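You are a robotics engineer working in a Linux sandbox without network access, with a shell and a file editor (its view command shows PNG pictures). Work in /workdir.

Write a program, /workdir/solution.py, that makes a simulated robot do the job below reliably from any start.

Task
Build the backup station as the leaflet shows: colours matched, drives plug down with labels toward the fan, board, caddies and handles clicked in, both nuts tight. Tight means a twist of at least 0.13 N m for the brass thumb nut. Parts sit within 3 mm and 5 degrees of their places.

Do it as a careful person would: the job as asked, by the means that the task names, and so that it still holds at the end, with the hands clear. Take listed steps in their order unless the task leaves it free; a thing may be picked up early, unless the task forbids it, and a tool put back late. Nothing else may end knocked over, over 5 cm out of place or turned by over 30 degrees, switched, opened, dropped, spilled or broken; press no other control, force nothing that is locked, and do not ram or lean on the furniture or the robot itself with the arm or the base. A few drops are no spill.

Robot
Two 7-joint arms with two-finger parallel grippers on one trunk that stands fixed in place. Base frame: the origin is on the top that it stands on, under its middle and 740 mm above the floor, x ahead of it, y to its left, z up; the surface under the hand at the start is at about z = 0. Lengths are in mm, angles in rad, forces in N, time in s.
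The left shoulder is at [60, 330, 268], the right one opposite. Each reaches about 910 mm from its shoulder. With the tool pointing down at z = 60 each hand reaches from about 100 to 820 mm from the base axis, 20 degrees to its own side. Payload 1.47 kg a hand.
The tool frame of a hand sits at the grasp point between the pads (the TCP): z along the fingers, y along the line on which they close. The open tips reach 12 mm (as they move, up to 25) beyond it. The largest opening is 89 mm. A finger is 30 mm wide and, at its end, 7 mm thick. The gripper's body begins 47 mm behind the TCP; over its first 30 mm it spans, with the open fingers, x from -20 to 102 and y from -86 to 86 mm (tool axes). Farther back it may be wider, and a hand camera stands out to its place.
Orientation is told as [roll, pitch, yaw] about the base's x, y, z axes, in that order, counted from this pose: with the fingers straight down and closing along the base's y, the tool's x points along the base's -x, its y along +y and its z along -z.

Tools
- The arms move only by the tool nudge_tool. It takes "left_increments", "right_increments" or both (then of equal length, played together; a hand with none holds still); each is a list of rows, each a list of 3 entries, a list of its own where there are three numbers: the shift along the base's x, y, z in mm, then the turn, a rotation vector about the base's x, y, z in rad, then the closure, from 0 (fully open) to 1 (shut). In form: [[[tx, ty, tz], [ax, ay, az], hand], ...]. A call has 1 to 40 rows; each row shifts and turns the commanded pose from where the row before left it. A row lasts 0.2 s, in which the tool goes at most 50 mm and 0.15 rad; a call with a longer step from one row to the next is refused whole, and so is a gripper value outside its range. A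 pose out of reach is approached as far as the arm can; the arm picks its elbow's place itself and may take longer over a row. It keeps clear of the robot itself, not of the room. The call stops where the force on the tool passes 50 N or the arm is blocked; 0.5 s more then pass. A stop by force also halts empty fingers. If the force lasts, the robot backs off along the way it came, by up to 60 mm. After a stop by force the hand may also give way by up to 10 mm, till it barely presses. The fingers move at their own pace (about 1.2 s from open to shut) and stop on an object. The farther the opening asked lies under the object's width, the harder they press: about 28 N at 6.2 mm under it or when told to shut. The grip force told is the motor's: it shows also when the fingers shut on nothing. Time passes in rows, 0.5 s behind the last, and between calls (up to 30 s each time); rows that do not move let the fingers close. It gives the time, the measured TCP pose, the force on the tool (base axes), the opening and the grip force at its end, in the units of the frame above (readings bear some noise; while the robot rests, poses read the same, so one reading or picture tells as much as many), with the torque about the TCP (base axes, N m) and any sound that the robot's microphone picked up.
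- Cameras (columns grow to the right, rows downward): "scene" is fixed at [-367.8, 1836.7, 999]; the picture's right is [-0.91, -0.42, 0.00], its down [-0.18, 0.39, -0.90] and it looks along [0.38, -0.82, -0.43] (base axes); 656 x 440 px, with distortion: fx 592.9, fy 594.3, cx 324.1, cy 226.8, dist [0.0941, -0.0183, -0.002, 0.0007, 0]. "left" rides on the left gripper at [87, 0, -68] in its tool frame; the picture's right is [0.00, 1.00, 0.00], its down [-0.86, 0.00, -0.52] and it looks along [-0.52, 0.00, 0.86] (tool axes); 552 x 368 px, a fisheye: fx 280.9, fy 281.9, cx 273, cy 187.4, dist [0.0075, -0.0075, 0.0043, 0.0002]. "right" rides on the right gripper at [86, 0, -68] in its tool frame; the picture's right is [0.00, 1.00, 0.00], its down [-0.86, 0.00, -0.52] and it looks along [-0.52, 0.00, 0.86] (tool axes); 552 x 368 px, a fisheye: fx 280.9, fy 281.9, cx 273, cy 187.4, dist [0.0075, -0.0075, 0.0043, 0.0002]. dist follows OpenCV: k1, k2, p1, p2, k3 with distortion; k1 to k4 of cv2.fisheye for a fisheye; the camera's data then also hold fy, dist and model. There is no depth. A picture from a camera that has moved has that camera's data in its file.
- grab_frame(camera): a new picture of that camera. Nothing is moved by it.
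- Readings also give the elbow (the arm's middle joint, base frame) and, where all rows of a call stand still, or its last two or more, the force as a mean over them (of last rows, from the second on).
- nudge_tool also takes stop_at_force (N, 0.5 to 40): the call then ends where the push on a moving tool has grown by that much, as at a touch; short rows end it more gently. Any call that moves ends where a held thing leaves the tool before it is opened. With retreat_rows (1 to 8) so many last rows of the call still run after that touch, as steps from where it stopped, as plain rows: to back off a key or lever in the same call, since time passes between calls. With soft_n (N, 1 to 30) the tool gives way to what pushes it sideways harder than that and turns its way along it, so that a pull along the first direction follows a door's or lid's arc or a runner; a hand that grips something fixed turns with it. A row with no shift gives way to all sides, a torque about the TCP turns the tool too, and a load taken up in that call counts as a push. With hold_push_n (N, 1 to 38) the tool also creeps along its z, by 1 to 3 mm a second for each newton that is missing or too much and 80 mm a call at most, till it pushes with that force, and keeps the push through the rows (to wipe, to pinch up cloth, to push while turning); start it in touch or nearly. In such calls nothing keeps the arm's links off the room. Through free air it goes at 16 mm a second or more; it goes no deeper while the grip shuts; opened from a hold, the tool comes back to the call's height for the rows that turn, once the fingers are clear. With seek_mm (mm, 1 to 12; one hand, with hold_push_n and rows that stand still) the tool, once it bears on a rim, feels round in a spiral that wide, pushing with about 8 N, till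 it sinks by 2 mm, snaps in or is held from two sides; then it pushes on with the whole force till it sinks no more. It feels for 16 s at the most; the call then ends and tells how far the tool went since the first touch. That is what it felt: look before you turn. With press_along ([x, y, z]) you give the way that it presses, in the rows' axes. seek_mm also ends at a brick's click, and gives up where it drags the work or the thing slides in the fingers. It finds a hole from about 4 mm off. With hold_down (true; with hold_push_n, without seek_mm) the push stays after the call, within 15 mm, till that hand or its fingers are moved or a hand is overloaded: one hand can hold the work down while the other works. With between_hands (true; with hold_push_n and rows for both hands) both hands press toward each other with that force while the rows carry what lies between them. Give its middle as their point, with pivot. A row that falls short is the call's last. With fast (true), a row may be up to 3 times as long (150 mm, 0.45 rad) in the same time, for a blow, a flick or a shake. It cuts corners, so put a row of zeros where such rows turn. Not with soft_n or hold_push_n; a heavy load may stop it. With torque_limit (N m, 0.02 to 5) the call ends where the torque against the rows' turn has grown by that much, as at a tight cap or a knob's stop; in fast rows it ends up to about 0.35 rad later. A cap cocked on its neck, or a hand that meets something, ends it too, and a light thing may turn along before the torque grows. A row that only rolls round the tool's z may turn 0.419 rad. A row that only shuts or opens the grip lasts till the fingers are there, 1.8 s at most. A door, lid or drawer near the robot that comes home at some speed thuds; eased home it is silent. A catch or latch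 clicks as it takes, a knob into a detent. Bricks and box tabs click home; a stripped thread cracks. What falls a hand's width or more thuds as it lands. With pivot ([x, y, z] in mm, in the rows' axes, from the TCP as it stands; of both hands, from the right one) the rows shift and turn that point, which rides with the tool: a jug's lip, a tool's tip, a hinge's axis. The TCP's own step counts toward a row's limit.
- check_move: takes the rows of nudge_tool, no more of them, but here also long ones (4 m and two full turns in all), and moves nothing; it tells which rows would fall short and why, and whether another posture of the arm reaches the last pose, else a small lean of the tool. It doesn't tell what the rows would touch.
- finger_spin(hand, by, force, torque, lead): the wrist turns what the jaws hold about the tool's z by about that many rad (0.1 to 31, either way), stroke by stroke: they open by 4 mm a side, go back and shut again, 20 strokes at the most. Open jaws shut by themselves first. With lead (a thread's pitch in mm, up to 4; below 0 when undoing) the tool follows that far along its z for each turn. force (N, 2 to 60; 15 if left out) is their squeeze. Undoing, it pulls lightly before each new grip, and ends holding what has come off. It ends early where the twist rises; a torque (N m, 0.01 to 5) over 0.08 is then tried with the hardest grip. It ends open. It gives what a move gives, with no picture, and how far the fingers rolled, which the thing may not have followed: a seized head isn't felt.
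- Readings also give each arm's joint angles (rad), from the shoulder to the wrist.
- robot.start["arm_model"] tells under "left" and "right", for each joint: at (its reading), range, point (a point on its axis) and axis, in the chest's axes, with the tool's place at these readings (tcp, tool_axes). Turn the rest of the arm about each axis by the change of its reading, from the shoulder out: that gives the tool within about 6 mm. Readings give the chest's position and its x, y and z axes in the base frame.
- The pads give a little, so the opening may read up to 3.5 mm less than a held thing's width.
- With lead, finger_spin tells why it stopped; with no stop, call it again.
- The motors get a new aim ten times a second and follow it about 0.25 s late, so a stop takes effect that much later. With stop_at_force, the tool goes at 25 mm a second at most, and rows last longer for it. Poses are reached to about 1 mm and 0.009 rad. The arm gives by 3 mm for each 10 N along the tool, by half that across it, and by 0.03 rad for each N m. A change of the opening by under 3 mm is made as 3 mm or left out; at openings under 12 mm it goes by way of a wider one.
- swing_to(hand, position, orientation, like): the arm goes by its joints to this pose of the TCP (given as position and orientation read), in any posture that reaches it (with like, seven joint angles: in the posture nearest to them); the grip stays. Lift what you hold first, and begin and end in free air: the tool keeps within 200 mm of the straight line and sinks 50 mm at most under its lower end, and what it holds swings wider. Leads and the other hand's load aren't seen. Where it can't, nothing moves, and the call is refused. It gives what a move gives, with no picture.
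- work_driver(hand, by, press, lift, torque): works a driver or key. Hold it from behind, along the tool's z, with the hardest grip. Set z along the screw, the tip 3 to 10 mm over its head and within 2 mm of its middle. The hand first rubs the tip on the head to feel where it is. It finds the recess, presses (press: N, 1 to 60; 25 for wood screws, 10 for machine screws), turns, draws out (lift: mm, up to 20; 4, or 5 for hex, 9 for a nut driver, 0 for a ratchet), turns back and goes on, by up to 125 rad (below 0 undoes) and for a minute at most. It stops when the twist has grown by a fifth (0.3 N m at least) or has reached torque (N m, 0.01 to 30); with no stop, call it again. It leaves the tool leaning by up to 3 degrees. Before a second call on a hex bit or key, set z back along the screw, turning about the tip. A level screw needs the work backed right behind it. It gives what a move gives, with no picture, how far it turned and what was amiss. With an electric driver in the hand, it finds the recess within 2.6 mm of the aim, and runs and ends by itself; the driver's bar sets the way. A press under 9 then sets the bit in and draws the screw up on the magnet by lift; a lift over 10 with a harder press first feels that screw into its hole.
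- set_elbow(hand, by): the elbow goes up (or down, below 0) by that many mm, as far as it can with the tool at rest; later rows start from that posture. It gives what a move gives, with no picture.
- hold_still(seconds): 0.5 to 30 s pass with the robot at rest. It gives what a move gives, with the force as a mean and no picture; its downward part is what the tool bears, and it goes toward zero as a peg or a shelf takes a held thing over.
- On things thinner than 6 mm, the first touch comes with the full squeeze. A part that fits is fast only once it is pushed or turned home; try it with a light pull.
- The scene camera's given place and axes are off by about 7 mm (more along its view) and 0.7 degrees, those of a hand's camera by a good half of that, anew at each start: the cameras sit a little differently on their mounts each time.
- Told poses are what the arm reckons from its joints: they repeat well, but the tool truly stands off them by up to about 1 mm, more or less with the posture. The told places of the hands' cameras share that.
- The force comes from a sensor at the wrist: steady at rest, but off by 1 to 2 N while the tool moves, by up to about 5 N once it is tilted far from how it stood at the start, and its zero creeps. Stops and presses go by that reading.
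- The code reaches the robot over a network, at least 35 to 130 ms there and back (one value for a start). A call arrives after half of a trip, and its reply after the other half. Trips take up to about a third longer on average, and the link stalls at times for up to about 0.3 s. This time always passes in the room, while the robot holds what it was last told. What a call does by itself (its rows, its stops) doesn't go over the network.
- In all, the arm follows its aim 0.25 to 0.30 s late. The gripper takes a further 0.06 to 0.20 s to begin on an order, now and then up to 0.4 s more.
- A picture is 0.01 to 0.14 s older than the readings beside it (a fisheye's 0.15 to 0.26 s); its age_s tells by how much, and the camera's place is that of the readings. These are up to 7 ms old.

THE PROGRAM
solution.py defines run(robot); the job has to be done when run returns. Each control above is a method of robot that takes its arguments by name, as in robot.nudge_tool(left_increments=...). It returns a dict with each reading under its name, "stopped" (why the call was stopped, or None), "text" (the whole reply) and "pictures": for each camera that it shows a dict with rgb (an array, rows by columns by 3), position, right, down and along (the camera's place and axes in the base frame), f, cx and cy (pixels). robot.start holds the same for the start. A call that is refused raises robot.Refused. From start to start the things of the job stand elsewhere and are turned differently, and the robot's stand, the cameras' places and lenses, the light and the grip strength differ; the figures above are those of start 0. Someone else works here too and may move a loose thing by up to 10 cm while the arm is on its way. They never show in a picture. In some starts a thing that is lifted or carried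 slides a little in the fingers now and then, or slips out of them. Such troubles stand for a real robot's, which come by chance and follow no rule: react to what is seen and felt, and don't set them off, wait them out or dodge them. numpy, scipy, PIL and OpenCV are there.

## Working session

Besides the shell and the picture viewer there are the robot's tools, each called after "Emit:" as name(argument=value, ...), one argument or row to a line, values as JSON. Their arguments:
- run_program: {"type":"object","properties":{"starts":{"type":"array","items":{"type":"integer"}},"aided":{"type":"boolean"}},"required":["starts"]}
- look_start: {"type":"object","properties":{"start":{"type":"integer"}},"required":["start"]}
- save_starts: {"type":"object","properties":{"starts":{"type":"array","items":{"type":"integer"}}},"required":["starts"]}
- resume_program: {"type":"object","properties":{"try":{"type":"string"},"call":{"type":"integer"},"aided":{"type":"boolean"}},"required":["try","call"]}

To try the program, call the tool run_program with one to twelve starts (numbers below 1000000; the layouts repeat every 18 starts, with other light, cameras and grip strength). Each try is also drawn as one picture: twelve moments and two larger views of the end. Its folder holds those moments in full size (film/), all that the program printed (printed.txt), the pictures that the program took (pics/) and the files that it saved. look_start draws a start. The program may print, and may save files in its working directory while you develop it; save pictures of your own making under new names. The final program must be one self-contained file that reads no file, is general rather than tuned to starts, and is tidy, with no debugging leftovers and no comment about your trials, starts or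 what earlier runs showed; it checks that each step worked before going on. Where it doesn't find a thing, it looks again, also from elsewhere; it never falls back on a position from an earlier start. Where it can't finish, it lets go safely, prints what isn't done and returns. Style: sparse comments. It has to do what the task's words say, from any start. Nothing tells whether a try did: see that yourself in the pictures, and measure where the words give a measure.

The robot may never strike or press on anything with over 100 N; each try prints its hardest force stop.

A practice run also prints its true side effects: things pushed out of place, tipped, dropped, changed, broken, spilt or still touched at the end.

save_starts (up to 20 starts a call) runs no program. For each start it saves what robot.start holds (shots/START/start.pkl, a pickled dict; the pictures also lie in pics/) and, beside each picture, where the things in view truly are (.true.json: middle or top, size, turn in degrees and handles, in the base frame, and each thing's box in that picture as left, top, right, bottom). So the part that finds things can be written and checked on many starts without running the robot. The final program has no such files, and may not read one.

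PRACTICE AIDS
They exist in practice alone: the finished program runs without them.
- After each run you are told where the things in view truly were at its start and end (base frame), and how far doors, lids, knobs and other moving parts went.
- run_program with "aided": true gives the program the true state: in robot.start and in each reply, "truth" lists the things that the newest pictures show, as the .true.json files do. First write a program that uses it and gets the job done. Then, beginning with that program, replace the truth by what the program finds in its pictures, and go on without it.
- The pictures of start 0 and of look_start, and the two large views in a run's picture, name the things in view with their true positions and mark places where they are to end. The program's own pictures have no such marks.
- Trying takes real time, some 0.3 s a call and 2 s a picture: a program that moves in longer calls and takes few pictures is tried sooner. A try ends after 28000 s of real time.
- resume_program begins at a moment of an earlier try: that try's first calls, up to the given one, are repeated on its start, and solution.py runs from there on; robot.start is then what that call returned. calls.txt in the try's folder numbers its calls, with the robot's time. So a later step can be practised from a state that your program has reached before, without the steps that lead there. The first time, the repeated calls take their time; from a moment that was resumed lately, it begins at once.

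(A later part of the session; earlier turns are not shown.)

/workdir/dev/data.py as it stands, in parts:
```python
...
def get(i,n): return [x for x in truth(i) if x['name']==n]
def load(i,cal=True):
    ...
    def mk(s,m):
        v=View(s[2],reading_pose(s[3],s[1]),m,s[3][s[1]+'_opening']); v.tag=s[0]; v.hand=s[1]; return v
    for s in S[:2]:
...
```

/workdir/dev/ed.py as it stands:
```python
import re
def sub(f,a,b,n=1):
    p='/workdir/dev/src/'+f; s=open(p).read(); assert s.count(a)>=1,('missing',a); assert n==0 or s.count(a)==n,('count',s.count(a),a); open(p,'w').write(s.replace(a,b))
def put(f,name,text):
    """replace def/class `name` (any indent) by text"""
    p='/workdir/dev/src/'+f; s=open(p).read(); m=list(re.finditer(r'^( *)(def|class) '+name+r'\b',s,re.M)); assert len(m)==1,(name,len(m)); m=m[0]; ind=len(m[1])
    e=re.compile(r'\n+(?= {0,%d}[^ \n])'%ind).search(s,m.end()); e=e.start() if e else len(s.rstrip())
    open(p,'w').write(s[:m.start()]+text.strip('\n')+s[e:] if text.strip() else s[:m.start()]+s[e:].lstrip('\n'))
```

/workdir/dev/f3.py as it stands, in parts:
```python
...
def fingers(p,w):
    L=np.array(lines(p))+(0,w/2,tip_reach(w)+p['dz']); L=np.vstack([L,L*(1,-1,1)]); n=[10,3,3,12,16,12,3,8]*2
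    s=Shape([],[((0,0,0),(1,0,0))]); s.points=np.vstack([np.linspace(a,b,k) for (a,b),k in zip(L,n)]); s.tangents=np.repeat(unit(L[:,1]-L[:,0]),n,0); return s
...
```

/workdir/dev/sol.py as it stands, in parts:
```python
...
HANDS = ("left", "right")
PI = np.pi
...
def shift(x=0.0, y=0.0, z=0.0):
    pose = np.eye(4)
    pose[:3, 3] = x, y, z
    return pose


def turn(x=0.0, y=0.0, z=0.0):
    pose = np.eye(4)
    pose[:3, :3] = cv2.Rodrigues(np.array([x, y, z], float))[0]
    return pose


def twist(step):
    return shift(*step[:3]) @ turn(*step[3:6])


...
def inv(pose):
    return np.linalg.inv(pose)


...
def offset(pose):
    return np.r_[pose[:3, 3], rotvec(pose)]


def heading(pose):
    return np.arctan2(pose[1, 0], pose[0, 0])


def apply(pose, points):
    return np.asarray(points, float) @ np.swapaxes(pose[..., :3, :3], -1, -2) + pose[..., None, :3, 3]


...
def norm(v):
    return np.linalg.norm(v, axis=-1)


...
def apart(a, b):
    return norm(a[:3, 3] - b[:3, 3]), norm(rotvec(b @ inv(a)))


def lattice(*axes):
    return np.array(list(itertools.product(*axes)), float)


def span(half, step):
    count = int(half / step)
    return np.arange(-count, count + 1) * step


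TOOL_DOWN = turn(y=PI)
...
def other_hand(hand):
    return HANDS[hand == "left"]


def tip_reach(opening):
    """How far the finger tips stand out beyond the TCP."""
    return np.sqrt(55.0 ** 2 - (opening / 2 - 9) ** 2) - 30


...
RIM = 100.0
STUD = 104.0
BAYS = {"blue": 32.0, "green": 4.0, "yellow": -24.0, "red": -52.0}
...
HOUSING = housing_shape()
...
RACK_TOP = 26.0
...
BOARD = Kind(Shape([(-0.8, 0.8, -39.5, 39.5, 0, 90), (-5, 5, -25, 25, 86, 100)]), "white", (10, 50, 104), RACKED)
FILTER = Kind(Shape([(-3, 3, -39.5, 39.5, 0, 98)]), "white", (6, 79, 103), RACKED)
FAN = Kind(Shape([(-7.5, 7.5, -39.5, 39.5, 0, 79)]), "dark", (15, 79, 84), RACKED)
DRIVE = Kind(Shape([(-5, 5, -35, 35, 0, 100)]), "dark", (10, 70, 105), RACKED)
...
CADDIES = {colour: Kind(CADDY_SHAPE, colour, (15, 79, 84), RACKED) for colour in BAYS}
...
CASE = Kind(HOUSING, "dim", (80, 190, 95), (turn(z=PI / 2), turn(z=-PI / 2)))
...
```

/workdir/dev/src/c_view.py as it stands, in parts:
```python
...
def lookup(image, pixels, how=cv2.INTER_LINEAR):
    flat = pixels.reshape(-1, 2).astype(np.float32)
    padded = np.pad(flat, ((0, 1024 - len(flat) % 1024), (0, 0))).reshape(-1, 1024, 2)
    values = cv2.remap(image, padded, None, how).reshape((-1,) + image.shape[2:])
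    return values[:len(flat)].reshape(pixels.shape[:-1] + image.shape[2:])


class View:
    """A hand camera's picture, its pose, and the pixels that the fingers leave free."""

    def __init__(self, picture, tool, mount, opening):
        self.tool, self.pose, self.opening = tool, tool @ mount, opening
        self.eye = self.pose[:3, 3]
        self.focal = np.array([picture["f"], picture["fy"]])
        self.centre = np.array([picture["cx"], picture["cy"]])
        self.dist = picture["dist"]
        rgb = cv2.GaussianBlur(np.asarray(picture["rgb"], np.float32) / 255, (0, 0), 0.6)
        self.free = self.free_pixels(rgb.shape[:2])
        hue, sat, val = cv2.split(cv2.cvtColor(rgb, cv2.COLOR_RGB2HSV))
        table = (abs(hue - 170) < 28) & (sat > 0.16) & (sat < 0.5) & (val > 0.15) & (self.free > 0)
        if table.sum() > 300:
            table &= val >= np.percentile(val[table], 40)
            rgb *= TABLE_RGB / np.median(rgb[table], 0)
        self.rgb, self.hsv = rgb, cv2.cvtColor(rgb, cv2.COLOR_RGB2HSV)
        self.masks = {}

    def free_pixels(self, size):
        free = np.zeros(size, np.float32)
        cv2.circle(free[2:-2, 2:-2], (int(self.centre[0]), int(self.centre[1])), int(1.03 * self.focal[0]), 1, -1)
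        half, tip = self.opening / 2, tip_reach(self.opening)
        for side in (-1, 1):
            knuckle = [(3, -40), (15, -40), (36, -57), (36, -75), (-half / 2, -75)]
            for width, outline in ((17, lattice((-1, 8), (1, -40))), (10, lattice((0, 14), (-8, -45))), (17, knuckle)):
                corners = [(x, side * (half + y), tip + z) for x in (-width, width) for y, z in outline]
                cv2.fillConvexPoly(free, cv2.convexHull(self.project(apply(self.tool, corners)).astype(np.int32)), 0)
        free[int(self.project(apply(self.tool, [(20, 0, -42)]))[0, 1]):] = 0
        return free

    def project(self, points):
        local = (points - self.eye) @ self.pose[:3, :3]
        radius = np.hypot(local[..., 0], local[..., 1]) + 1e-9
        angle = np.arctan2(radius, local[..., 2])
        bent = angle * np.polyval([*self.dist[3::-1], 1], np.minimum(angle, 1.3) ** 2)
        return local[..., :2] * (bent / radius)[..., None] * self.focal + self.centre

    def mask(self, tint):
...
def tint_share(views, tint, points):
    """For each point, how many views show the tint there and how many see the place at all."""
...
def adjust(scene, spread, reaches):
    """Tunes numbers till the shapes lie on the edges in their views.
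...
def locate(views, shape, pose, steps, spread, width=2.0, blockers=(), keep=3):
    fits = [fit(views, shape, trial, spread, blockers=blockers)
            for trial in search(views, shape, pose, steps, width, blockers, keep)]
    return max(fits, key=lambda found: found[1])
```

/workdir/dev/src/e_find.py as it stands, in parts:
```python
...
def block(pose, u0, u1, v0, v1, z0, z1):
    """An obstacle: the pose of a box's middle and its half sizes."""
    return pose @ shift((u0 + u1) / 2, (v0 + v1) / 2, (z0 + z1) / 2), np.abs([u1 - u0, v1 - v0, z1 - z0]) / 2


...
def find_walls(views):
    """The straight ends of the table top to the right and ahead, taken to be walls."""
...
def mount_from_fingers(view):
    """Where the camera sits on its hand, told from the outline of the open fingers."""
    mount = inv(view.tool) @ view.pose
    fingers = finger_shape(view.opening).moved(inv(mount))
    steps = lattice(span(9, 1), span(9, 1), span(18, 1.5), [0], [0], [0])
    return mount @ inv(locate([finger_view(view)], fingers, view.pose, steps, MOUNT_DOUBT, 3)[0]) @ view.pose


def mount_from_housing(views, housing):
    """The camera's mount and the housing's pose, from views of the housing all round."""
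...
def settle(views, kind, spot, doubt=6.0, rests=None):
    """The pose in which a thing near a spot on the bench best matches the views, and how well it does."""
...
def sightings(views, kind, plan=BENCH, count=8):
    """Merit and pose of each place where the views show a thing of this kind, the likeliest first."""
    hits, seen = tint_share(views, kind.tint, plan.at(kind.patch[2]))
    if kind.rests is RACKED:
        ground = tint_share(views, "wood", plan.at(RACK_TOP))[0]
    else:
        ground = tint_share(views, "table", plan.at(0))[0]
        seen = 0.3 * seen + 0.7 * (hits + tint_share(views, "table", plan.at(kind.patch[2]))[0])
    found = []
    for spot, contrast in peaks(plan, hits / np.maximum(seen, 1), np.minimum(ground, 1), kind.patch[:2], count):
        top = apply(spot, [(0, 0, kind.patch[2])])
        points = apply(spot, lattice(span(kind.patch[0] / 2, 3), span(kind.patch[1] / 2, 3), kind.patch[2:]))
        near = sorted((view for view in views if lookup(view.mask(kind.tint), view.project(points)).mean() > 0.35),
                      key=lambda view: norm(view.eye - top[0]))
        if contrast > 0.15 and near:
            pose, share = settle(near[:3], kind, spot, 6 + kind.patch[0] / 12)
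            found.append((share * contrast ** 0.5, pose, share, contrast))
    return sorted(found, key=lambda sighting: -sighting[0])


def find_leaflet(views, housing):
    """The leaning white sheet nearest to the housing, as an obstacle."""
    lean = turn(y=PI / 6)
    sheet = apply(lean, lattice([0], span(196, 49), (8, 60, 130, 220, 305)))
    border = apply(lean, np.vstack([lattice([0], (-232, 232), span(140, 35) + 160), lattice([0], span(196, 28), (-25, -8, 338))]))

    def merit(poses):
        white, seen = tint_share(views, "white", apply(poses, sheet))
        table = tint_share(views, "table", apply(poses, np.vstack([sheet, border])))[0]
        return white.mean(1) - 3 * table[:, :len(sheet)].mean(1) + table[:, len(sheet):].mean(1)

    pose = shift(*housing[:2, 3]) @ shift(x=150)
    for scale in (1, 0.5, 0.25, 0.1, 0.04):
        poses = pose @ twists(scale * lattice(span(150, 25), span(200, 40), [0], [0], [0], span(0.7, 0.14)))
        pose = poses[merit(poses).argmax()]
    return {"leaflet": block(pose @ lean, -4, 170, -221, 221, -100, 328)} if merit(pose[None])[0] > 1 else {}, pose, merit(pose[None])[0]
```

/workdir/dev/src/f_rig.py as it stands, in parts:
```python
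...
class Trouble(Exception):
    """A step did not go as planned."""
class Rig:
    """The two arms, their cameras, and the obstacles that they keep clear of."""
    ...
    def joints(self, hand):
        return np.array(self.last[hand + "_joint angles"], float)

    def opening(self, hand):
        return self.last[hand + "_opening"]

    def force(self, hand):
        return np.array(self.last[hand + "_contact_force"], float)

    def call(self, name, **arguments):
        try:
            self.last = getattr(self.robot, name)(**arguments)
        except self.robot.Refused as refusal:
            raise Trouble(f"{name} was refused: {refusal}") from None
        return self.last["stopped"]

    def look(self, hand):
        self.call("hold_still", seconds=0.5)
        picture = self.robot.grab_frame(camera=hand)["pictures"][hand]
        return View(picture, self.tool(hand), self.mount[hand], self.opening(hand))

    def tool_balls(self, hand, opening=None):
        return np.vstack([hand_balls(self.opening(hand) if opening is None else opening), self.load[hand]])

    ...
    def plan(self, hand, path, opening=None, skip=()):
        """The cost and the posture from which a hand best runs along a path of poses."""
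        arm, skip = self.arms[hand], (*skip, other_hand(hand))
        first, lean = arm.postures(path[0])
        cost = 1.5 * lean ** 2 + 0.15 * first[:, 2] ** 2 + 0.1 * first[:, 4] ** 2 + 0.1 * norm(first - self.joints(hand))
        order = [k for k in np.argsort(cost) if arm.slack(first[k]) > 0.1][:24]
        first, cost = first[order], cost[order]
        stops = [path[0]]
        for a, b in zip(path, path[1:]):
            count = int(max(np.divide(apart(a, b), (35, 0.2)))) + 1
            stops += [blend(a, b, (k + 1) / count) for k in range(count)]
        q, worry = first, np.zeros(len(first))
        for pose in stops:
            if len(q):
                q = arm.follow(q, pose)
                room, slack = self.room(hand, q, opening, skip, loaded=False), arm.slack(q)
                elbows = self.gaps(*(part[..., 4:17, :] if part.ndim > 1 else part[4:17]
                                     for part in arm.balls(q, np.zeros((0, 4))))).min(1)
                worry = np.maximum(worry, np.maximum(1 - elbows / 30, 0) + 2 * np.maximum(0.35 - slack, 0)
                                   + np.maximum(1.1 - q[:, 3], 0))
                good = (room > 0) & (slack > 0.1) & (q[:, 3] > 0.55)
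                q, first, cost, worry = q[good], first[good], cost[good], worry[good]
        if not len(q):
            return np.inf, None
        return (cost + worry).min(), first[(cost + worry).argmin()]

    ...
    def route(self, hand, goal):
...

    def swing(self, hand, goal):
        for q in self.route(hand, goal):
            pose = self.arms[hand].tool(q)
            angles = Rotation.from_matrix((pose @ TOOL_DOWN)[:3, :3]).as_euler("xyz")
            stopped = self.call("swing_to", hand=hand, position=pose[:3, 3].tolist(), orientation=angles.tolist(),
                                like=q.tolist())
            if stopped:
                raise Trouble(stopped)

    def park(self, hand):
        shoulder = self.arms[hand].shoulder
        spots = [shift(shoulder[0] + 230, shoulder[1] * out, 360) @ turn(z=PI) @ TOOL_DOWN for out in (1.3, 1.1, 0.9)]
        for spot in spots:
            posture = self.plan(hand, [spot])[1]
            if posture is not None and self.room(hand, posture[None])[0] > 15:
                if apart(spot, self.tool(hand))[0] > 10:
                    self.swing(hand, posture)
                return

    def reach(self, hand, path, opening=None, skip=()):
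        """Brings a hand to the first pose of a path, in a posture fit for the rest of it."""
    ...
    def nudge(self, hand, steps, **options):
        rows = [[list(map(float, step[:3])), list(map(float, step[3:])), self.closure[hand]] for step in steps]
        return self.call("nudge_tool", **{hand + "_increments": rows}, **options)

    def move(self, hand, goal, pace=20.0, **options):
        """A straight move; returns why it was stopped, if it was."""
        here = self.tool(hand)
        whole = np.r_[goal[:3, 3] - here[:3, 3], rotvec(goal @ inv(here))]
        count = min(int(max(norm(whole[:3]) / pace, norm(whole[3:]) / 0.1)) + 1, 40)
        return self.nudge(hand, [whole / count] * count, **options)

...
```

View /tmp/a.png

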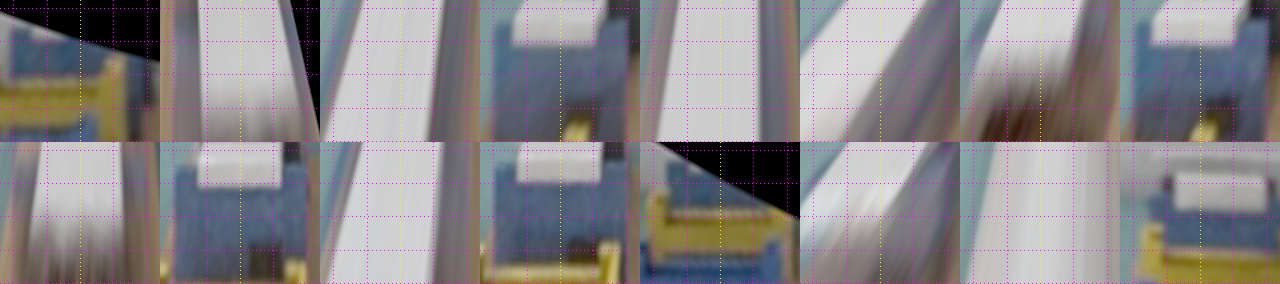

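```bash
cd /workdir/dev; cat > e.py <<'E'
from ed import *
sub('e_find.py','''found.append((share * contrast ** 0.5, pose, share, contrast))''','''found.append((share * contrast ** 0.5, pose))''')
sub('e_find.py',''' else {}, pose, merit(pose[None])[0]''',''' else {}''')
sub('c_view.py','''    def __init__(self, picture, tool, mount, opening):
        self.tool, self.pose, self.opening = tool, tool @ mount, opening
        self.eye = self.pose[:3, 3]
''','''    def __init__(self, picture, hand, tool, mount, opening):
        self.hand, self.tool, self.pose, self.opening = hand, tool, tool @ mount, opening
''')
sub('c_view.py','''    def free_pixels(''','''    @property
    def eye(self):
        return self.pose[:3, 3]

    def free_pixels(''')
sub('f_rig.py','''        return View(picture, self.tool(hand), self.mount[hand], self.opening(hand))
''','''        record(self, hand, picture)  #D
        return self.view(hand, picture)

    def view(self, hand, picture):
        return View(picture, hand, self.tool(hand), self.mount[hand], self.opening(hand))
''')
sub('f_rig.py','''        return self.last["stopped"]
''','''        trace(self, name, arguments)  #D
        return self.last["stopped"]
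''')
sub('f_rig.py','''                          "mast":''','''                          "things": block(np.eye(4), 150, 900, -1100, 1000, 0, 125),
                          "mast":''')
sub('f_rig.py','''(*skip, other_hand(hand))''','''(*skip, "things", other_hand(hand))''')
put('f_rig.py','swing','''
    def swing(self, hand, goal):
        stops = self.route(hand, goal)
        while stops:
            pose, here = self.arms[hand].tool(stops[0]), self.joints(hand)
            angles = Rotation.from_matrix((pose @ TOOL_DOWN)[:3, :3]).as_euler("xyz")
            try:
                stopped = self.call("swing_to", hand=hand, position=pose[:3, 3].tolist(), orientation=angles.tolist(),
                                    like=stops[0].tolist())
            except Trouble:
                if abs(stops[0] - here).max() < 0.3:
                    raise
                stops.insert(0, (here + stops[0]) / 2)
                continue
            if stopped:
                raise Trouble(stopped)
            stops.pop(0)
''')
put('f_rig.py','grip','''
    def go(self, hand, goal, pace=20.0, **options):
        stopped = self.move(hand, goal, pace, **options)
        if stopped:
            raise Trouble(stopped)

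    def rise(self, hand, height, pace=20.0):
        """Straight up until the finger tips and what they hold are above a height."""
        balls, tool = self.tool_balls(hand), self.tool(hand)
        missing = height - (apply(tool, balls[:, :3])[:, 2] - balls[:, 3]).min()
        if missing > 3:
            self.go(hand, shift(z=missing) @ tool, pace)

    def trim(self, hand, goal, point=(0, 0, 0), within=0.35):
        """Small shifts until a point that rides with the tool is where the goal has it."""
        for _ in range(3):
            miss = (apply(goal, [point]) - apply(self.tool(hand), [point]))[0]
            if norm(miss * (1, 1, 0.4)) < within:
                break
            self.nudge(hand, [np.r_[miss, 0, 0, 0]])

    def grip(self, hand, opening):
        self.closure[hand] = float(np.clip(1 - opening / 88.9, 0, 1))
        self.nudge(hand, [np.zeros(6)])
        return self.opening(hand)
''')
E
./py e.py
cat > src/g_bench.py <<'E'
# ---------------------------------------------------------------- looking round

CLEAR = 150.0


def footprint(kind, pose):
    """The spot on the bench under a thing, with y along its width."""
    middle = apply(pose, [(kind.low + kind.high) / 2])[0]
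    return shift(*middle[:2]) @ turn(z=np.arctan2(-pose[0, 1], pose[1, 1]))


def bounds(kind, pose):
    return block(pose, *np.c_[kind.low, kind.high].ravel())


def above(tool, opening, tips=CLEAR):
    return shift(z=tips + tip_reach(opening) - tool[2, 3]) @ tool


class Bench:
    """Looks for the parts and keeps track of the housing."""

    def __init__(self, rig):
        self.rig, self.views, self.housing = rig, [], None
        for hand in HANDS:
            picture = rig.robot.start["pictures"][hand]
            rig.mount[hand] = mount_from_fingers(rig.view(hand, picture))
            self.views.append(rig.view(hand, picture))
        rig.obstacles.update(find_walls(self.views))

    def peer(self, poses, hands=HANDS):
        """A view from whichever of the poses is easiest to take."""
        cost, hand, pose = min(((self.rig.plan(hand, [pose])[0] + apart(pose, self.rig.tool(hand))[0] / 500, hand, pose)
                                for hand in hands for pose in poses), key=lambda option: option[0])
        if cost == np.inf:
            return []
        self.rig.rise(hand, CLEAR)
        self.rig.reach(hand, [pose])
        return [self.rig.look(hand)]

    def survey(self, sweep=0):
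        end = -750
        if "side wall" in self.rig.obstacles:
            wall, half = self.rig.obstacles["side wall"]
            face = wall @ shift(x=-half[0] - 150)
            end = max(end, face[1, 3] + (face[0, 3] - 400) * face[0, 0] / face[1, 0])
        columns = np.linspace(end, 450, int((450 - end) / 300) + 2 + sweep)
        rows = ((490, 0.3), (270, 0.1)) if sweep % 2 == 0 else ((620, 0.4), (400, 0.3), (230, 0.3))
        self.views = []
        for hand, own in (("left", columns[columns > -60]), ("right", columns[columns <= -60][::-1])):
            for k, y in enumerate(own):
                for x, pitch in rows[::(-1) ** k]:
                    for inward in (0, 40, 80):
                        views = self.peer([shift(x, y + inward, 330) @ turn(z=PI) @ turn(y=pitch) @ TOOL_DOWN], [hand])
                        if views:
                            self.views += views
                            break

    def find_housing(self):
        for sweep in range(3):
            self.survey(sweep)
            for merit, pose in sightings(self.views, CASE, count=4)[:1]:
                note("housing", merit, pose)  #D
                if merit > 0.35:
                    self.place_housing(max((pose, pose @ turn(z=PI)), key=lambda way: marks_shown(self.views, way)))
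                    self.rig.obstacles.update(find_leaflet(self.views, pose))
                    return
        raise Trouble("the housing was not found")

    def place_housing(self, pose):
        self.housing = pose
        self.rig.obstacles["housing"] = block(pose, -112, 112, -45, 45, 0, RIM)
        for side in (-1, 1):
            self.rig.obstacles[f"stud {side}"] = block(pose @ shift(side * STUD), -4, 4, -4, 4, RIM, RIM + 35)

    def calibrate(self, hand):
        poses = [self.housing @ turn(z=k * PI / 2) @ shift(15, 0, 230 - k % 2 * 40) @ TOOL_DOWN for k in range(4)]
        poses.sort(key=lambda pose: heading(pose))
        views = [view for pose in poses for view in self.peer([pose], [hand])]
        if len(views) >= 2:
            mount, housing, share = mount_from_housing(views, self.housing)
            note("calibrate", hand, len(views), share, inv(self.housing) @ housing)  #D
            if share > 0.55:
                self.rig.mount[hand] = mount
                self.place_housing(housing)
                for view in self.views:
                    view.pose = view.tool @ self.rig.mount[view.hand]

    def follow_housing(self, view, blockers=()):
        """Measures the housing anew in a close view."""
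        steps = lattice(span(5, 1), span(5, 1), [0], [0], [0], span(0.03, 0.01))
        pose, share = locate([view], HOUSING, self.housing, steps, (2, 2, 0.3, 0.001, 0.001, 0.01), blockers=blockers, keep=2)
        note("  housing", share, inv(self.housing) @ pose)  #D
        if share < 0.45:
            raise Trouble("the housing is not where it was")
        self.place_housing(shift(*pose[:2, 3], self.housing[2, 3]) @ turn(z=heading(pose)))
        return pose

    def front(self, kind, pose, hand):
        """Turns a standing part's pose so that x points out of its label or heat sink."""
        marks = []
        for face in (pose, pose @ turn(z=PI)):
            spots = [shift(-25) @ turn(z=PI), shift(55, -10) @ turn(z=-PI / 2), shift(55, 10) @ turn(z=PI / 2)]
            views = self.peer([above(face @ spot @ TOOL_DOWN, 0) for spot in spots], [hand])
            marks.append(np.mean([front_mark(view, kind, face) for view in views] or [0]))
        note("  front", marks)  #D
        return pose if marks[0] >= marks[1] else pose @ turn(z=PI)
E
cat >> src/e_find.py <<'E'


def marks_shown(views, housing):
    """How plainly the colour marks show where this pose of the housing has them."""
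    return sum(tint_share(views, colour, apply(housing, lattice(bay + span(6, 2), (-44.5, 44.5), (RIM - 4, RIM))))[0].mean()
               for colour, bay in BAYS.items())


def front_mark(view, kind, pose):
    """Above 0 where the face that x points out of bears a drive's light label or the board's heat sink."""
    if kind is DRIVE:
        face = view.project(apply(pose, lattice([5], span(26, 4), range(70, 94, 4))))
        return float(np.median(lookup(view.hsv, face)[:, 2])) / 0.2 - 1
    face = view.project(apply(pose, lattice([1], span(10, 2), range(52, 70, 2))))
    return 1 - 2 * float(lookup(view.mask("blue"), face).mean())
E
cat > src/h_job.py <<'E'
# ---------------------------------------------------------------- the job

HOUSING_PARTS = ("housing", "stud 1", "stud -1")


class Grasp:
    """A way to hold a part: the tool's pose on it, the width between the pads, and the opening beforehand."""

    def __init__(self, yaw, tips, width, spare, aside=0.0):
        self.pose = shift(z=tips + tip_reach(width)) @ turn(z=yaw) @ shift(aside) @ TOOL_DOWN
        self.width, self.opening = width, min(width + spare, 88.9)


def grasps(kind):
    faces, edges = (-PI / 2, PI / 2), (0, PI)
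    if kind is BOARD:
        return [Grasp(yaw, 87, 10, 16, 16) for yaw in faces]
    if kind is FILTER:
        return [Grasp(yaw, 87, 6, 16, 16) for yaw in faces]
    if kind is FAN:
        return [Grasp(yaw, 70, 15, 14) for yaw in faces]
    if kind is DRIVE:
        return [Grasp(yaw, 80, 70, 14) for yaw in edges]
    return [Grasp(yaw, 71, 15, 14) for yaw in faces]


class Held:
    """A part in a hand, and its pose in the tool's frame."""

    def __init__(self, hand, kind, grasp):
        self.hand, self.kind, self.width, self.pose = hand, kind, grasp.width, inv(grasp.pose)

    def balls(self):
        low, high = self.kind.low, self.kind.high
        cells = [np.linspace(a, b, 2 * int((b - a) / 20) + 3)[1::2] for a, b in zip(low, high)]
        centres = apply(self.pose, lattice(*cells))
        return np.c_[centres, np.full(len(centres), 12)]


class Job:
    def __init__(self, robot):
        self.rig = Rig(robot)
        self.bench = Bench(self.rig)
        self.emptied = []

    def seat_path(self, grasp_pose, seat):
        top = self.bench.housing @ seat
        return [shift(z=CLEAR + 5 - top[2, 3]) @ top @ grasp_pose, shift(z=max(30 - top[2, 3], 0)) @ top @ grasp_pose]

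    def choose(self, kind, pose, seats, hands=HANDS):
        """The hand, grasp and seat with which a part is easiest to take and to put in."""
        options = []
        for hand, grasp in itertools.product(hands, grasps(kind)):
            hover = above(pose @ grasp.pose, grasp.opening)
            cost = self.rig.plan(hand, [hover, pose @ grasp.pose], grasp.opening)[0]
            cost += np.minimum(apart(hover, self.rig.tool(hand)), (100, 1)) @ (0.003, 0.3)
            for seat in seats if cost < np.inf else ():
                path = self.seat_path(grasp.pose, seat)
                options.append((cost + self.rig.plan(hand, path, grasp.width, HOUSING_PARTS)[0], hand, grasp, seat))
        best = min(options, key=lambda option: option[0], default=(np.inf,))
        if best[0] == np.inf:
            raise Trouble("no hand can take it to its place")
        return best[1:]

    def hover(self, hand, grasp, pose):
        rig, target = self.rig, pose @ grasp.pose
        hover = above(target, grasp.opening)
        if abs(rig.opening(hand) - grasp.opening) > 2:
            rig.grip(hand, grasp.opening)
        if np.less(apart(hover, rig.tool(hand)), (12, 0.1)).all():
            rig.go(hand, hover)
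        else:
            rig.reach(hand, [hover, target])

    def approach(self, kind, seats):
        """Brings a hand over a part that its own camera confirms."""
        for merit, pose in sightings(self.bench.views, kind):
            if merit < 0.15 or any(apart(pose, old)[0] < 20 for old in self.emptied):
                continue
            note("sighting", merit, pose)  #D
            known = kind not in (BOARD, DRIVE)
            for _ in range(5):
                hand, grasp, seat = self.choose(kind, pose, seats)
                self.hover(hand, grasp, pose)
                found, share = settle([self.rig.look(hand)], kind, footprint(kind, pose), 8)
                step, pose = apart(pose, found), found
                note("  close", hand, share, step)  #D
                if share < 0.45:
                    break
                if not known:
                    pose, known = self.bench.front(kind, pose, hand), True
                elif step[0] < 5:
                    return hand, grasp, seat, pose
        raise Trouble("it was not found")

    def fetch(self, kind, seats):
        rig = self.rig
        hand, grasp, seat, pose = self.approach(kind, seats)
        target = pose @ grasp.pose
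        ready = above(target, grasp.opening, pose[2, 3] + kind.high[2] + 5)
        rig.go(hand, ready)
        rig.go(hand, target, 5, stop_at_force=6)
        rig.trim(hand, target)
        if abs(rig.grip(hand, 0) - grasp.width) > 3:
            raise Trouble("the fingers missed it")
        pose_in_hand = inv(rig.tool(hand)) @ pose
        held = Held(hand, kind, grasp)
        held.pose[[0, 2], 3] = pose_in_hand[[0, 2], 3]
        rig.load[hand] = held.balls()
        rig.go(hand, shift(z=25) @ rig.tool(hand), 6)
        rig.rise(hand, CLEAR)
        self.emptied.append(pose)
        rig.obstacles[f"rack {len(self.emptied)}"] = block(footprint(kind, pose), -26, 26, -53, 53, 0, RACK_TOP)
        return held, seat

    def inspect(self, held, view):
        """Measures how a part sits in the fingers."""
        step, share = adjust(lambda step: [(view, held.kind.shape, view.tool @ twist(step) @ held.pose, ())],
                             (1.0, 0.4, 0.7, 0.006, 0.015, 0.004), (5, 4, 3, 2, 1.5, 1.5))
        note("  in hand", share, twist(step))  #D
        held.pose = twist(step) @ held.pose

    def insert(self, held, seat):
        rig, hand = self.rig, held.hand
        rig.reach(hand, self.seat_path(inv(held.pose), seat), skip=HOUSING_PARTS)
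        for height in (RIM + 12, RIM + 4):
            view = rig.look(hand)
            self.inspect(held, view)
            housing = self.bench.follow_housing(view, [(held.kind.shape, view.tool @ held.pose)])
            goal = shift(z=height - seat[2, 3]) @ housing @ seat @ inv(held.pose)
            rig.go(hand, goal, 10)
        rig.trim(hand, goal, held.pose[:3, 3])
        probe(self, held, goal)  #D
E
cat > hook_log.py <<'E'
import pickle, os, re, json, traceback
LOG={'n':0,'rig':None}
def fmt(x):
    if isinstance(x,np.ndarray) and x.shape==(4,4): o=offset(x); return '<%.1f %.1f %.1f|%.0f %.0f %.0f>'%(*o[:3],*(o[3:]*1000))
    if isinstance(x,(np.ndarray,list,tuple)): return '['+' '.join(fmt(y) for y in x)+']'
    if isinstance(x,(float,np.floating)): return '%.2f'%x if abs(x)<10 else '%.1f'%x
    return str(x)
def note(*a):
    r=LOG['rig']; s='%4.0f c%d p%d '%(r.last['t'] if r else 0,LOG.get('c',0),LOG['n']-1)+' '.join(fmt(x) for x in a)
    open('log.txt','a').write(s+'\n')
def record(rig,hand,picture):
    p=dict(picture); p['rgb']=cv2.imencode('.png',np.asarray(p['rgb'],np.uint8))[1]
    with open('views.pkl','ab') as f: pickle.dump((hand,p,rig.tool(hand),rig.mount[hand],rig.opening(hand),LOG.get('extra',lambda:None)()),f)
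    LOG['n']+=1; LOG['c']=LOG.get('c',0)+1
def trace(rig,name,a):
    LOG['rig']=rig; LOG['c']=LOG.get('c',0)+1; l=rig.last
    x={k:v for k,v in l.items() if not k.startswith(('left_','right_','chest')) and k not in('t','text','truth','pictures','arm_model') and v}
    if x: note('    !',name,x)
E
cat > hook_a.py <<'E'
def probe(job,held,goal):
    rig,h,k=job.rig,held.hand,held.kind
    def say(t): note('   ',t,'foot',inv(job.bench.housing)@rig.tool(h)@held.pose,'tips',rig.tool(h)[2,3]-tip_reach(rig.opening(h)),'F',rig.force(h),'op',rig.opening(h))
    say('start'); tips=rig.tool(h)[2,3]-tip_reach(rig.opening(h))
    s=rig.move(h,shift(z=-16)@rig.tool(h),1.5,stop_at_force=8); say('entry')
    if s:
        rig.look(h); rig.nudge(h,[np.zeros(6)]*10,hold_push_n=10,seek_mm=4); note(rig.last['text'][:400]); say('seek')
    rig.move(h,shift(z=-78)@rig.tool(h),5,stop_at_force=10) if k is not DRIVE else rig.move(h,above(rig.tool(h),70,108),5,stop_at_force=10)
    say('run'); 
    if k is not DRIVE: rig.move(h,shift(z=-15)@rig.tool(h),1,stop_at_force=8); say('bottom')
    rig.look(h); rig.grip(h,held.width+5); rig.load[h]=np.zeros((0,4)); say('open')
    rig.rise(h,135); rig.grip(h,max(k.high[0]*2-8,0) if k.tint in BAYS else 0); rig.look(h)
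    T=rig.tool(h)@shift(x=held.pose[0,3]); rig.go(h,T); rig.move(h,above(T,7,60),2,stop_at_force=3); say('touch')
    for f in (12,24,36) if k not in(FAN,FILTER) else (10,):
        rig.nudge(h,[np.zeros(6)]*8,hold_push_n=f); say('push %d'%f)
    note(rig.last['text'][:300])
    rig.move(h,shift(z=14)@rig.tool(h),5); rig.move(h,shift(z=-25)@rig.tool(h),1,stop_at_force=3); say('touch'); rig.rise(h,CLEAR); rig.look(h)
def run(robot):
    job=Job(robot); b=job.bench
    try:
        b.find_housing()
        for h in ('right','left'): b.calibrate(h)
        both=lambda u:[shift(u,0,6),shift(u,0,6)@turn(z=PI)]
        for n,k,seats in [('board',BOARD,both(-80.5)[:1]),('filter',FILTER,both(83)),('fan',FAN,both(60))]+[(c,CADDIES[c],both(u)) for c,u in BAYS.items()]+[('drive',DRIVE,both(u)[:1]) for u in BAYS.values()]:
            note('==',n); job.insert(*job.fetch(k,seats))
    except Exception: note(traceback.format_exc()[-700:])
E
sed -i 's/View(s\[2\],reading_pose/View(s[2],s[1],reading_pose/' data.py; ./mk hook_log.py hook_a.py; ./py -c "import solution"
```

```text
(no output)
```

Emit:
run_program(
  starts=[1],
)

```text
start 1: the program ran to its end; ended at 706 s after 474 calls; force stops 1, the hardest at 53 N; side effects: none; picture: runs/009_start1/film.png
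truly, at the start (base frame, mm): backup station housing middle [476.0, 3.0, 68.0], turned -91.0 degrees; backup drive middle [491.0, 325.0, 56.0], turned -94.0 degrees; backup drive middle [489.0, 287.0, 56.0], turned 86.0 degrees; backup drive middle [486.0, 249.0, 56.0], turned 86.0 degrees; backup drive middle [483.0, 211.0, 56.0], turned -94.0 degrees; case fan middle [480.0, 167.0, 46.0], turned -94.0 degrees; dust filter middle [388.0, -412.0, 55.0], turned -93.0 degrees; station lid middle [297.0, 10.0, 21.0], turned -92.0 degrees; red caddy middle [396.0, -243.0, 52.0], turned -93.0 degrees; red caddy handle middle [369.0, 267.0, 10.0], turned -76.0 degrees; yellow caddy middle [392.0, -333.0, 52.0], turned -93.0 degrees; yellow caddy handle middle [258.0, 356.0, 8.0], turned -89.0 degrees; green caddy middle [398.0, -199.0, 52.0], turned -93.0 degrees; green caddy handle middle [337.0, 171.0, 10.0], turned -124.0 degrees; blue caddy middle [394.0, -288.0, 52.0], turned -93.0 degrees; blue caddy handle middle [204.0, 239.0, 8.0], turned 160.0 degrees
truly, at the end (base frame, mm): backup station housing middle [476.0, -1.0, 68.0], turned -92.0 degrees; backup drive middle [476.0, -5.0, 64.0], turned -92.0 degrees; backup drive middle [489.0, 287.0, 56.0], turned 86.0 degrees; backup drive middle [475.0, -33.0, 64.0], turned -92.0 degrees; backup drive middle [483.0, 211.0, 56.0], turned -94.0 degrees; case fan middle [475.0, -62.0, 64.0], turned -92.0 degrees; dust filter middle [556.0, -80.0, 36.0], turned -3.0 degrees; station lid middle [297.0, 10.0, 21.0], turned -92.0 degrees; red caddy middle [478.0, 51.0, 56.0], turned -92.0 degrees; red caddy handle middle [369.0, 267.0, 10.0], turned -76.0 degrees; yellow caddy middle [477.0, 23.0, 56.0], turned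 88.0 degrees; yellow caddy handle middle [258.0, 356.0, 8.0], turned -89.0 degrees; green caddy middle [476.0, -5.0, 56.0], turned -92.0 degrees; green caddy handle middle [337.0, 171.0, 10.0], turned -124.0 degrees; blue caddy middle [475.0, -33.0, 56.0], turned 88.0 degrees; blue caddy handle middle [204.0, 239.0, 8.0], turned 160.0 degrees
```

```bash
cd /workdir/runs/009_start1; cut -c1-230 log.txt | head -120
```

```text
  33 c26 p7 housing 0.78 <475.6 4.0 0.8|0 0 -1587>
  54 c38 p11 calibrate right 4 0.85 <1.6 0.2 -0.3|0 0 3>
  78 c52 p15 calibrate left 4 0.85 <-0.9 -0.5 0.2|-0 -0 -1>
  78 c52 p15 == board
  78 c52 p15 sighting 0.61 <389.6 -376.3 6.2|-0 -0 1527>
  81 c53 p15     ! nudge_tool {"right joints allow a turn about the tool's z of": [5.061, -4.712]}
  84 c56 p16   close right 0.60 [1.36 0.01]
  90 c62 p18   front [1.00 1.00]
  94 c65 p19   close right 0.49 [0.59 0.01]
  96 c66 p19     ! nudge_tool {"right joints allow a turn about the tool's z of": [4.014, -3.84]}
  97 c67 p19     ! nudge_tool {"right joints allow a turn about the tool's z of": [4.014, -3.84]}
  98 c68 p19     ! nudge_tool {"right joints allow a turn about the tool's z of": [4.014, -3.84]}
  99 c69 p19     ! nudge_tool {"right joints allow a turn about the tool's z of": [4.014, -3.84]}
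 100 c70 p19     ! nudge_tool {"right joints allow a turn about the tool's z of": [4.014, -3.84]}
 101 c71 p19     ! nudge_tool {"right joints allow a turn about the tool's z of": [4.014, -3.84]}
 103 c72 p19     ! nudge_tool {"right joints allow a turn about the tool's z of": [4.014, -3.84]}
 105 c73 p19     ! nudge_tool {"right joints allow a turn about the tool's z of": [4.538, -4.363]}
 112 c77 p20   in hand 0.44 <0.3 0.2 -0.2|6 4 0>
 112 c77 p20   housing 0.79 <1.3 0.9 -0.2|0 0 -0>
 114 c78 p20     ! nudge_tool {"right joints allow a turn about the tool's z of": [5.76, -0.698]}
 116 c80 p21   in hand 0.43 <0.1 0.1 -0.3|0 17 -1>
 116 c80 p21   housing 0.81 <-0.5 0.1 -0.2|0 0 1>
 116 c81 p21     ! nudge_tool {"right joints allow a turn about the tool's z of": [5.934, -0.698]}
 116 c81 p21     start foot <-80.2 0.1 104.2|0 3 -3> tips 191.9 F [0.00 0.40 -0.20] op 10.1
 120 c82 p21     ! nudge_tool {"right joints allow a turn about the tool's z of": [5.934, -0.698]}
 120 c82 p21     entry foot <-80.6 -0.3 87.7|-1 3 -3> tips 175.4 F [-0.20 -0.30 0.20] op 10.1
 123 c83 p21     ! nudge_tool {"right joints allow a turn about the tool's z of": [5.934, -1.222]}
 123 c83 p21     run foot <-80.6 0.1 11.5|-3 1 -2> tips 99.1 F [-0.90 -0.90 4.60] op 10.1
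 125 c84 p21     ! nudge_tool {'stopped': "stopped in row 7 (right hand): the force on the tool changed by as much as was asked; the commanded pose now lies on the row's line, as far along as the tool got", "right joints allow a t
 125 c84 p21     bottom foot <-80.8 -0.0 11.4|-7 1 -0> tips 99.0 F [-0.10 -0.30 1.30] op 10.1
 128 c87 p22     ! nudge_tool {"right joints allow a turn about the tool's z of": [5.934, -1.222]}
 128 c87 p22     open foot <-80.1 0.4 11.2|2 6 -0> tips 98.8 F [0.10 -0.30 0.20] op 15.1
 129 c88 p22     ! nudge_tool {"right joints allow a turn about the tool's z of": [5.934, -0.873]}
 130 c89 p22     ! nudge_tool {"right joints allow a turn about the tool's z of": [5.934, -0.873]}
 132 c92 p23     ! nudge_tool {"right joints allow a turn about the tool's z of": [5.934, -0.873]}
 136 c93 p23     ! nudge_tool {'stopped': "stopped in row 15 (right hand): the force on the tool changed by as much as was asked; the commanded pose now lies on the row's line, as far along as the tool got", "right joints allow a 
 136 c93 p23     touch foot <-81.1 -16.8 23.3|0 8 -0> tips 111.6 F [0.10 0.00 1.20] op 0.00
 138 c94 p23     ! nudge_tool {"right joints allow a turn about the tool's z of": [5.934, -0.873]}
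 138 c94 p23     push 12 foot <-81.6 -16.5 23.0|0 9 -0> tips 111.3 F [-3.00 -2.90 11.4] op 0.00
 140 c95 p23     ! nudge_tool {"right joints allow a turn about the tool's z of": [5.934, -0.873]}
 140 c95 p23     push 24 foot <-81.7 -16.9 22.9|-3 10 2> tips 111.1 F [-7.90 -8.00 23.8] op 0.00
 142 c96 p23     ! nudge_tool {'stopped': 'stopped in row 3 (right hand): the force on the tool passed its limit at 53 N (the readings are from after the stop); the commanded pose is now the measured one', "right joints allow a tu
 142 c96 p23     push 36 foot <-82.9 -14.6 22.2|-2 11 -0> tips 110.4 F [0.00 -0.80 1.70] op 0.00
 142 c96 p23 t: 141.5
left_position: [290.4, 428.8, 360.5]
left_orientation: [0.002, 0.0, -3.142]
left_contact_force: [0.3, 0.1, 0.1]
left_mean force: [0.27, 0.29, 0.1]
left_moment: [0.0, 0.03, 0.0]
left_opening: 88.8
left_finger_force: 0.0
left_joint angles: [-0.391, -0.761, -0.009, 2.292, -0.005, 1.611, -0.398
 143 c97 p23     ! nudge_tool {"right joints allow a turn about the tool's z of": [5.934, -0.873], 'stops so far': '1, the hardest at 53 N'}
 147 c98 p23     ! nudge_tool {'stopped': "stopped in row 18 (right hand): the force on the tool changed by as much as was asked; the commanded pose now lies on the row's line, as far along as the tool got", "right joints allow a 
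 147 c98 p23     touch foot <-83.5 -13.9 22.3|1 13 -0> tips 110.6 F [0.50 -0.30 0.80] op 0.00
 148 c99 p23     ! nudge_tool {"right joints allow a turn about the tool's z of": [5.934, -0.873], 'stops so far': '1, the hardest at 53 N'}
 149 c100 p23     ! hold_still {'stops so far': '1, the hardest at 53 N'}
 149 c101 p24 == filter
 149 c101 p24 sighting 0.49 <388.1 -412.2 6.2|-2 -0 1531>
 152 c102 p24     ! nudge_tool {"right joints allow a turn about the tool's z of": [5.934, -0.873], 'stops so far': '1, the hardest at 53 N'}
 155 c103 p24     ! swing_to {'stops so far': '1, the hardest at 53 N'}
 156 c104 p24     ! hold_still {'stops so far': '1, the hardest at 53 N'}
 156 c105 p25   close right 0.98 [1.30 0.01]
 157 c106 p25     ! nudge_tool {"right joints allow a turn about the tool's z of": [4.014, -3.665], 'stops so far': '1, the hardest at 53 N'}
 159 c107 p25     ! nudge_tool {"right joints allow a turn about the tool's z of": [4.014, -2.967], 'stops so far': '1, the hardest at 53 N'}
 160 c108 p25     ! nudge_tool {"right joints allow a turn about the tool's z of": [4.014, -2.967], 'stops so far': '1, the hardest at 53 N'}
 162 c109 p25     ! nudge_tool {"right joints allow a turn about the tool's z of": [4.014, -3.665], 'stops so far': '1, the hardest at 53 N'}
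 164 c110 p25     ! nudge_tool {"right joints allow a turn about the tool's z of": [4.538, -4.189], 'stops so far': '1, the hardest at 53 N'}
 168 c111 p25     ! swing_to {'stops so far': '1, the hardest at 53 N'}
 169 c112 p25     ! hold_still {'stops so far': '1, the hardest at 53 N'}
 169 c113 p26   in hand 0.84 <1.9 0.2 -0.2|3 11 6>
 169 c113 p26   housing 0.85 <0.2 -0.4 0.2|-0 0 1>
 170 c114 p26     ! nudge_tool {"right joints allow a turn about the tool's z of": [5.585, -0.349], 'stops so far': '1, the hardest at 53 N'}
 172 c115 p26     ! hold_still {'stops so far': '1, the hardest at 53 N'}
 172 c116 p27   in hand 0.87 <1.0 0.1 -0.2|1 2 2>
 172 c116 p27   housing 0.81 <0.1 0.2 -0.1|-0 0 -1>
 173 c117 p27     ! nudge_tool {"right joints allow a turn about the tool's z of": [5.585, -0.349], 'stops so far': '1, the hardest at 53 N'}
 173 c117 p27     start foot <83.1 0.2 104.5|-1 3 -2> tips 191.7 F [0.30 -0.10 0.10] op 5.90
 175 c118 p27     ! nudge_tool {'stopped': "stopped in row 8 (right hand): the force on the tool changed by as much as was asked; the commanded pose now lies on the row's line, as far along as the tool got", "right joints allow a 
 175 c118 p27     entry foot <82.5 0.4 99.1|-2 1 -2> tips 186.2 F [0.10 -0.50 1.20] op 5.90
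 176 c119 p27     ! hold_still {'stops so far': '1, the hardest at 53 N'}
 194 c121 p28     ! nudge_tool {"right joints allow a turn about the tool's z of": [5.585, -0.349], 'the right tool went since the first touch': [0.1, 0.4, -1.7], 'stops so far': '1, the hardest at 53 N'}
 194 c121 p28 t: 193.6
left_position: [290.4, 428.8, 360.5]
left_orientation: [0.002, 0.0, -3.142]
left_contact_force: [0.3, 0.2, -0.1]
left_mean force: [0.16, 0.21, -0.06]
left_moment: [-0.02, 0.03, 0.0]
left_opening: 88.8
left_finger_force: 0.0
left_joint angles: [-0.391, -0.761, -0.01, 2.292, -0.005, 1.611, -0.398]
left_elbow: [-91.9, 268.0, 516.0]
right_position: [494.3, -80.3, 209.2]
right_orientation: [0.
 194 c121 p28     seek foot <82.0 3.4 97.0|22 1 14> tips 184.5 F [1.40 -1.50 9.60] op 5.90
 195 c122 p28     ! nudge_tool {'stopped': "stopped in row 3 (right hand): the force on the tool changed by as much as was asked; the commanded pose now lies on the row's line, as far along as the tool got", "right joints allow a 
 195 c122 p28     run foot <80.5 3.3 96.9|20 1 3> tips 184.4 F [-0.10 -0.10 1.30] op 5.90
 197 c123 p28     ! nudge_tool {'stopped': "stopped in row 7 (right hand): the force on the tool changed by as much as was asked; the commanded pose now lies on the row's line, as far along as the tool got", "right joints allow a 
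 197 c123 p28     bottom foot <80.7 3.4 96.9|22 1 3> tips 184.4 F [0.10 -0.70 0.70] op 5.90
 198 c124 p28     ! hold_still {'stops so far': '1, the hardest at 53 N'}
 199 c126 p29     ! nudge_tool {"right joints allow a turn about the tool's z of": [5.585, -0.349], 'stops so far': '1, the hardest at 53 N'}
 199 c126 p29     open foot <80.7 3.4 96.8|22 1 3> tips 184.1 F [0.40 -0.30 0.00] op 10.9
 200 c127 p29     ! nudge_tool {"right joints allow a turn about the tool's z of": [5.585, -0.349], 'stops so far': '1, the hardest at 53 N'}
 202 c128 p29     ! hold_still {'stops so far': '1, the hardest at 53 N'}
 203 c130 p30     ! nudge_tool {"right joints allow a turn about the tool's z of": [5.585, -0.349], 'stops so far': '1, the hardest at 53 N'}
 204 c131 p30     ! nudge_tool {'stopped': "stopped in row 4 (right hand): the force on the tool changed by as much as was asked; the commanded pose now lies on the row's line, as far along as the tool got", "right joints allow a 
 204 c131 p30     touch foot <80.8 -16.2 89.5|22 1 4> tips 177.4 F [0.70 -0.30 0.40] op 0.00
 206 c132 p30     ! nudge_tool {"right joints allow a turn about the tool's z of": [5.585, -0.349], 'stops so far': '1, the hardest at 53 N'}
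 206 c132 p30     push 10 foot <79.7 -13.3 87.9|27 3 3> tips 175.9 F [1.00 -0.70 10.4] op 0.00
 206 c132 p30 t: 206.4
left_position: [290.3, 428.8, 360.5]
left_orientation: [0.002, 0.0, -3.142]
left_contact_force: [0.1, 0.1, -0.2]
left_mean force: [0.11, 0.28, -0.1]
left_moment: [-0.02, 0.0, 0.0]
left_opening: 88.8
left_finger_force: 0.0
left_joint angles: [-0.391, -0.761, -0.01, 2.292, -0.005, 1.611, -0.3
 208 c133 p30     ! nudge_tool {"right joints allow a turn about the tool's z of": [5.585, -0.349], 'stops so far': '1, the hardest at 53 N'}
 210 c134 p30     ! nudge_tool {'stopped': "stopped in row 9 (right hand): the force on the tool changed by as much as was asked; the commanded pose now lies on the row's line, as far along as the tool got", "right joints allow a 
```

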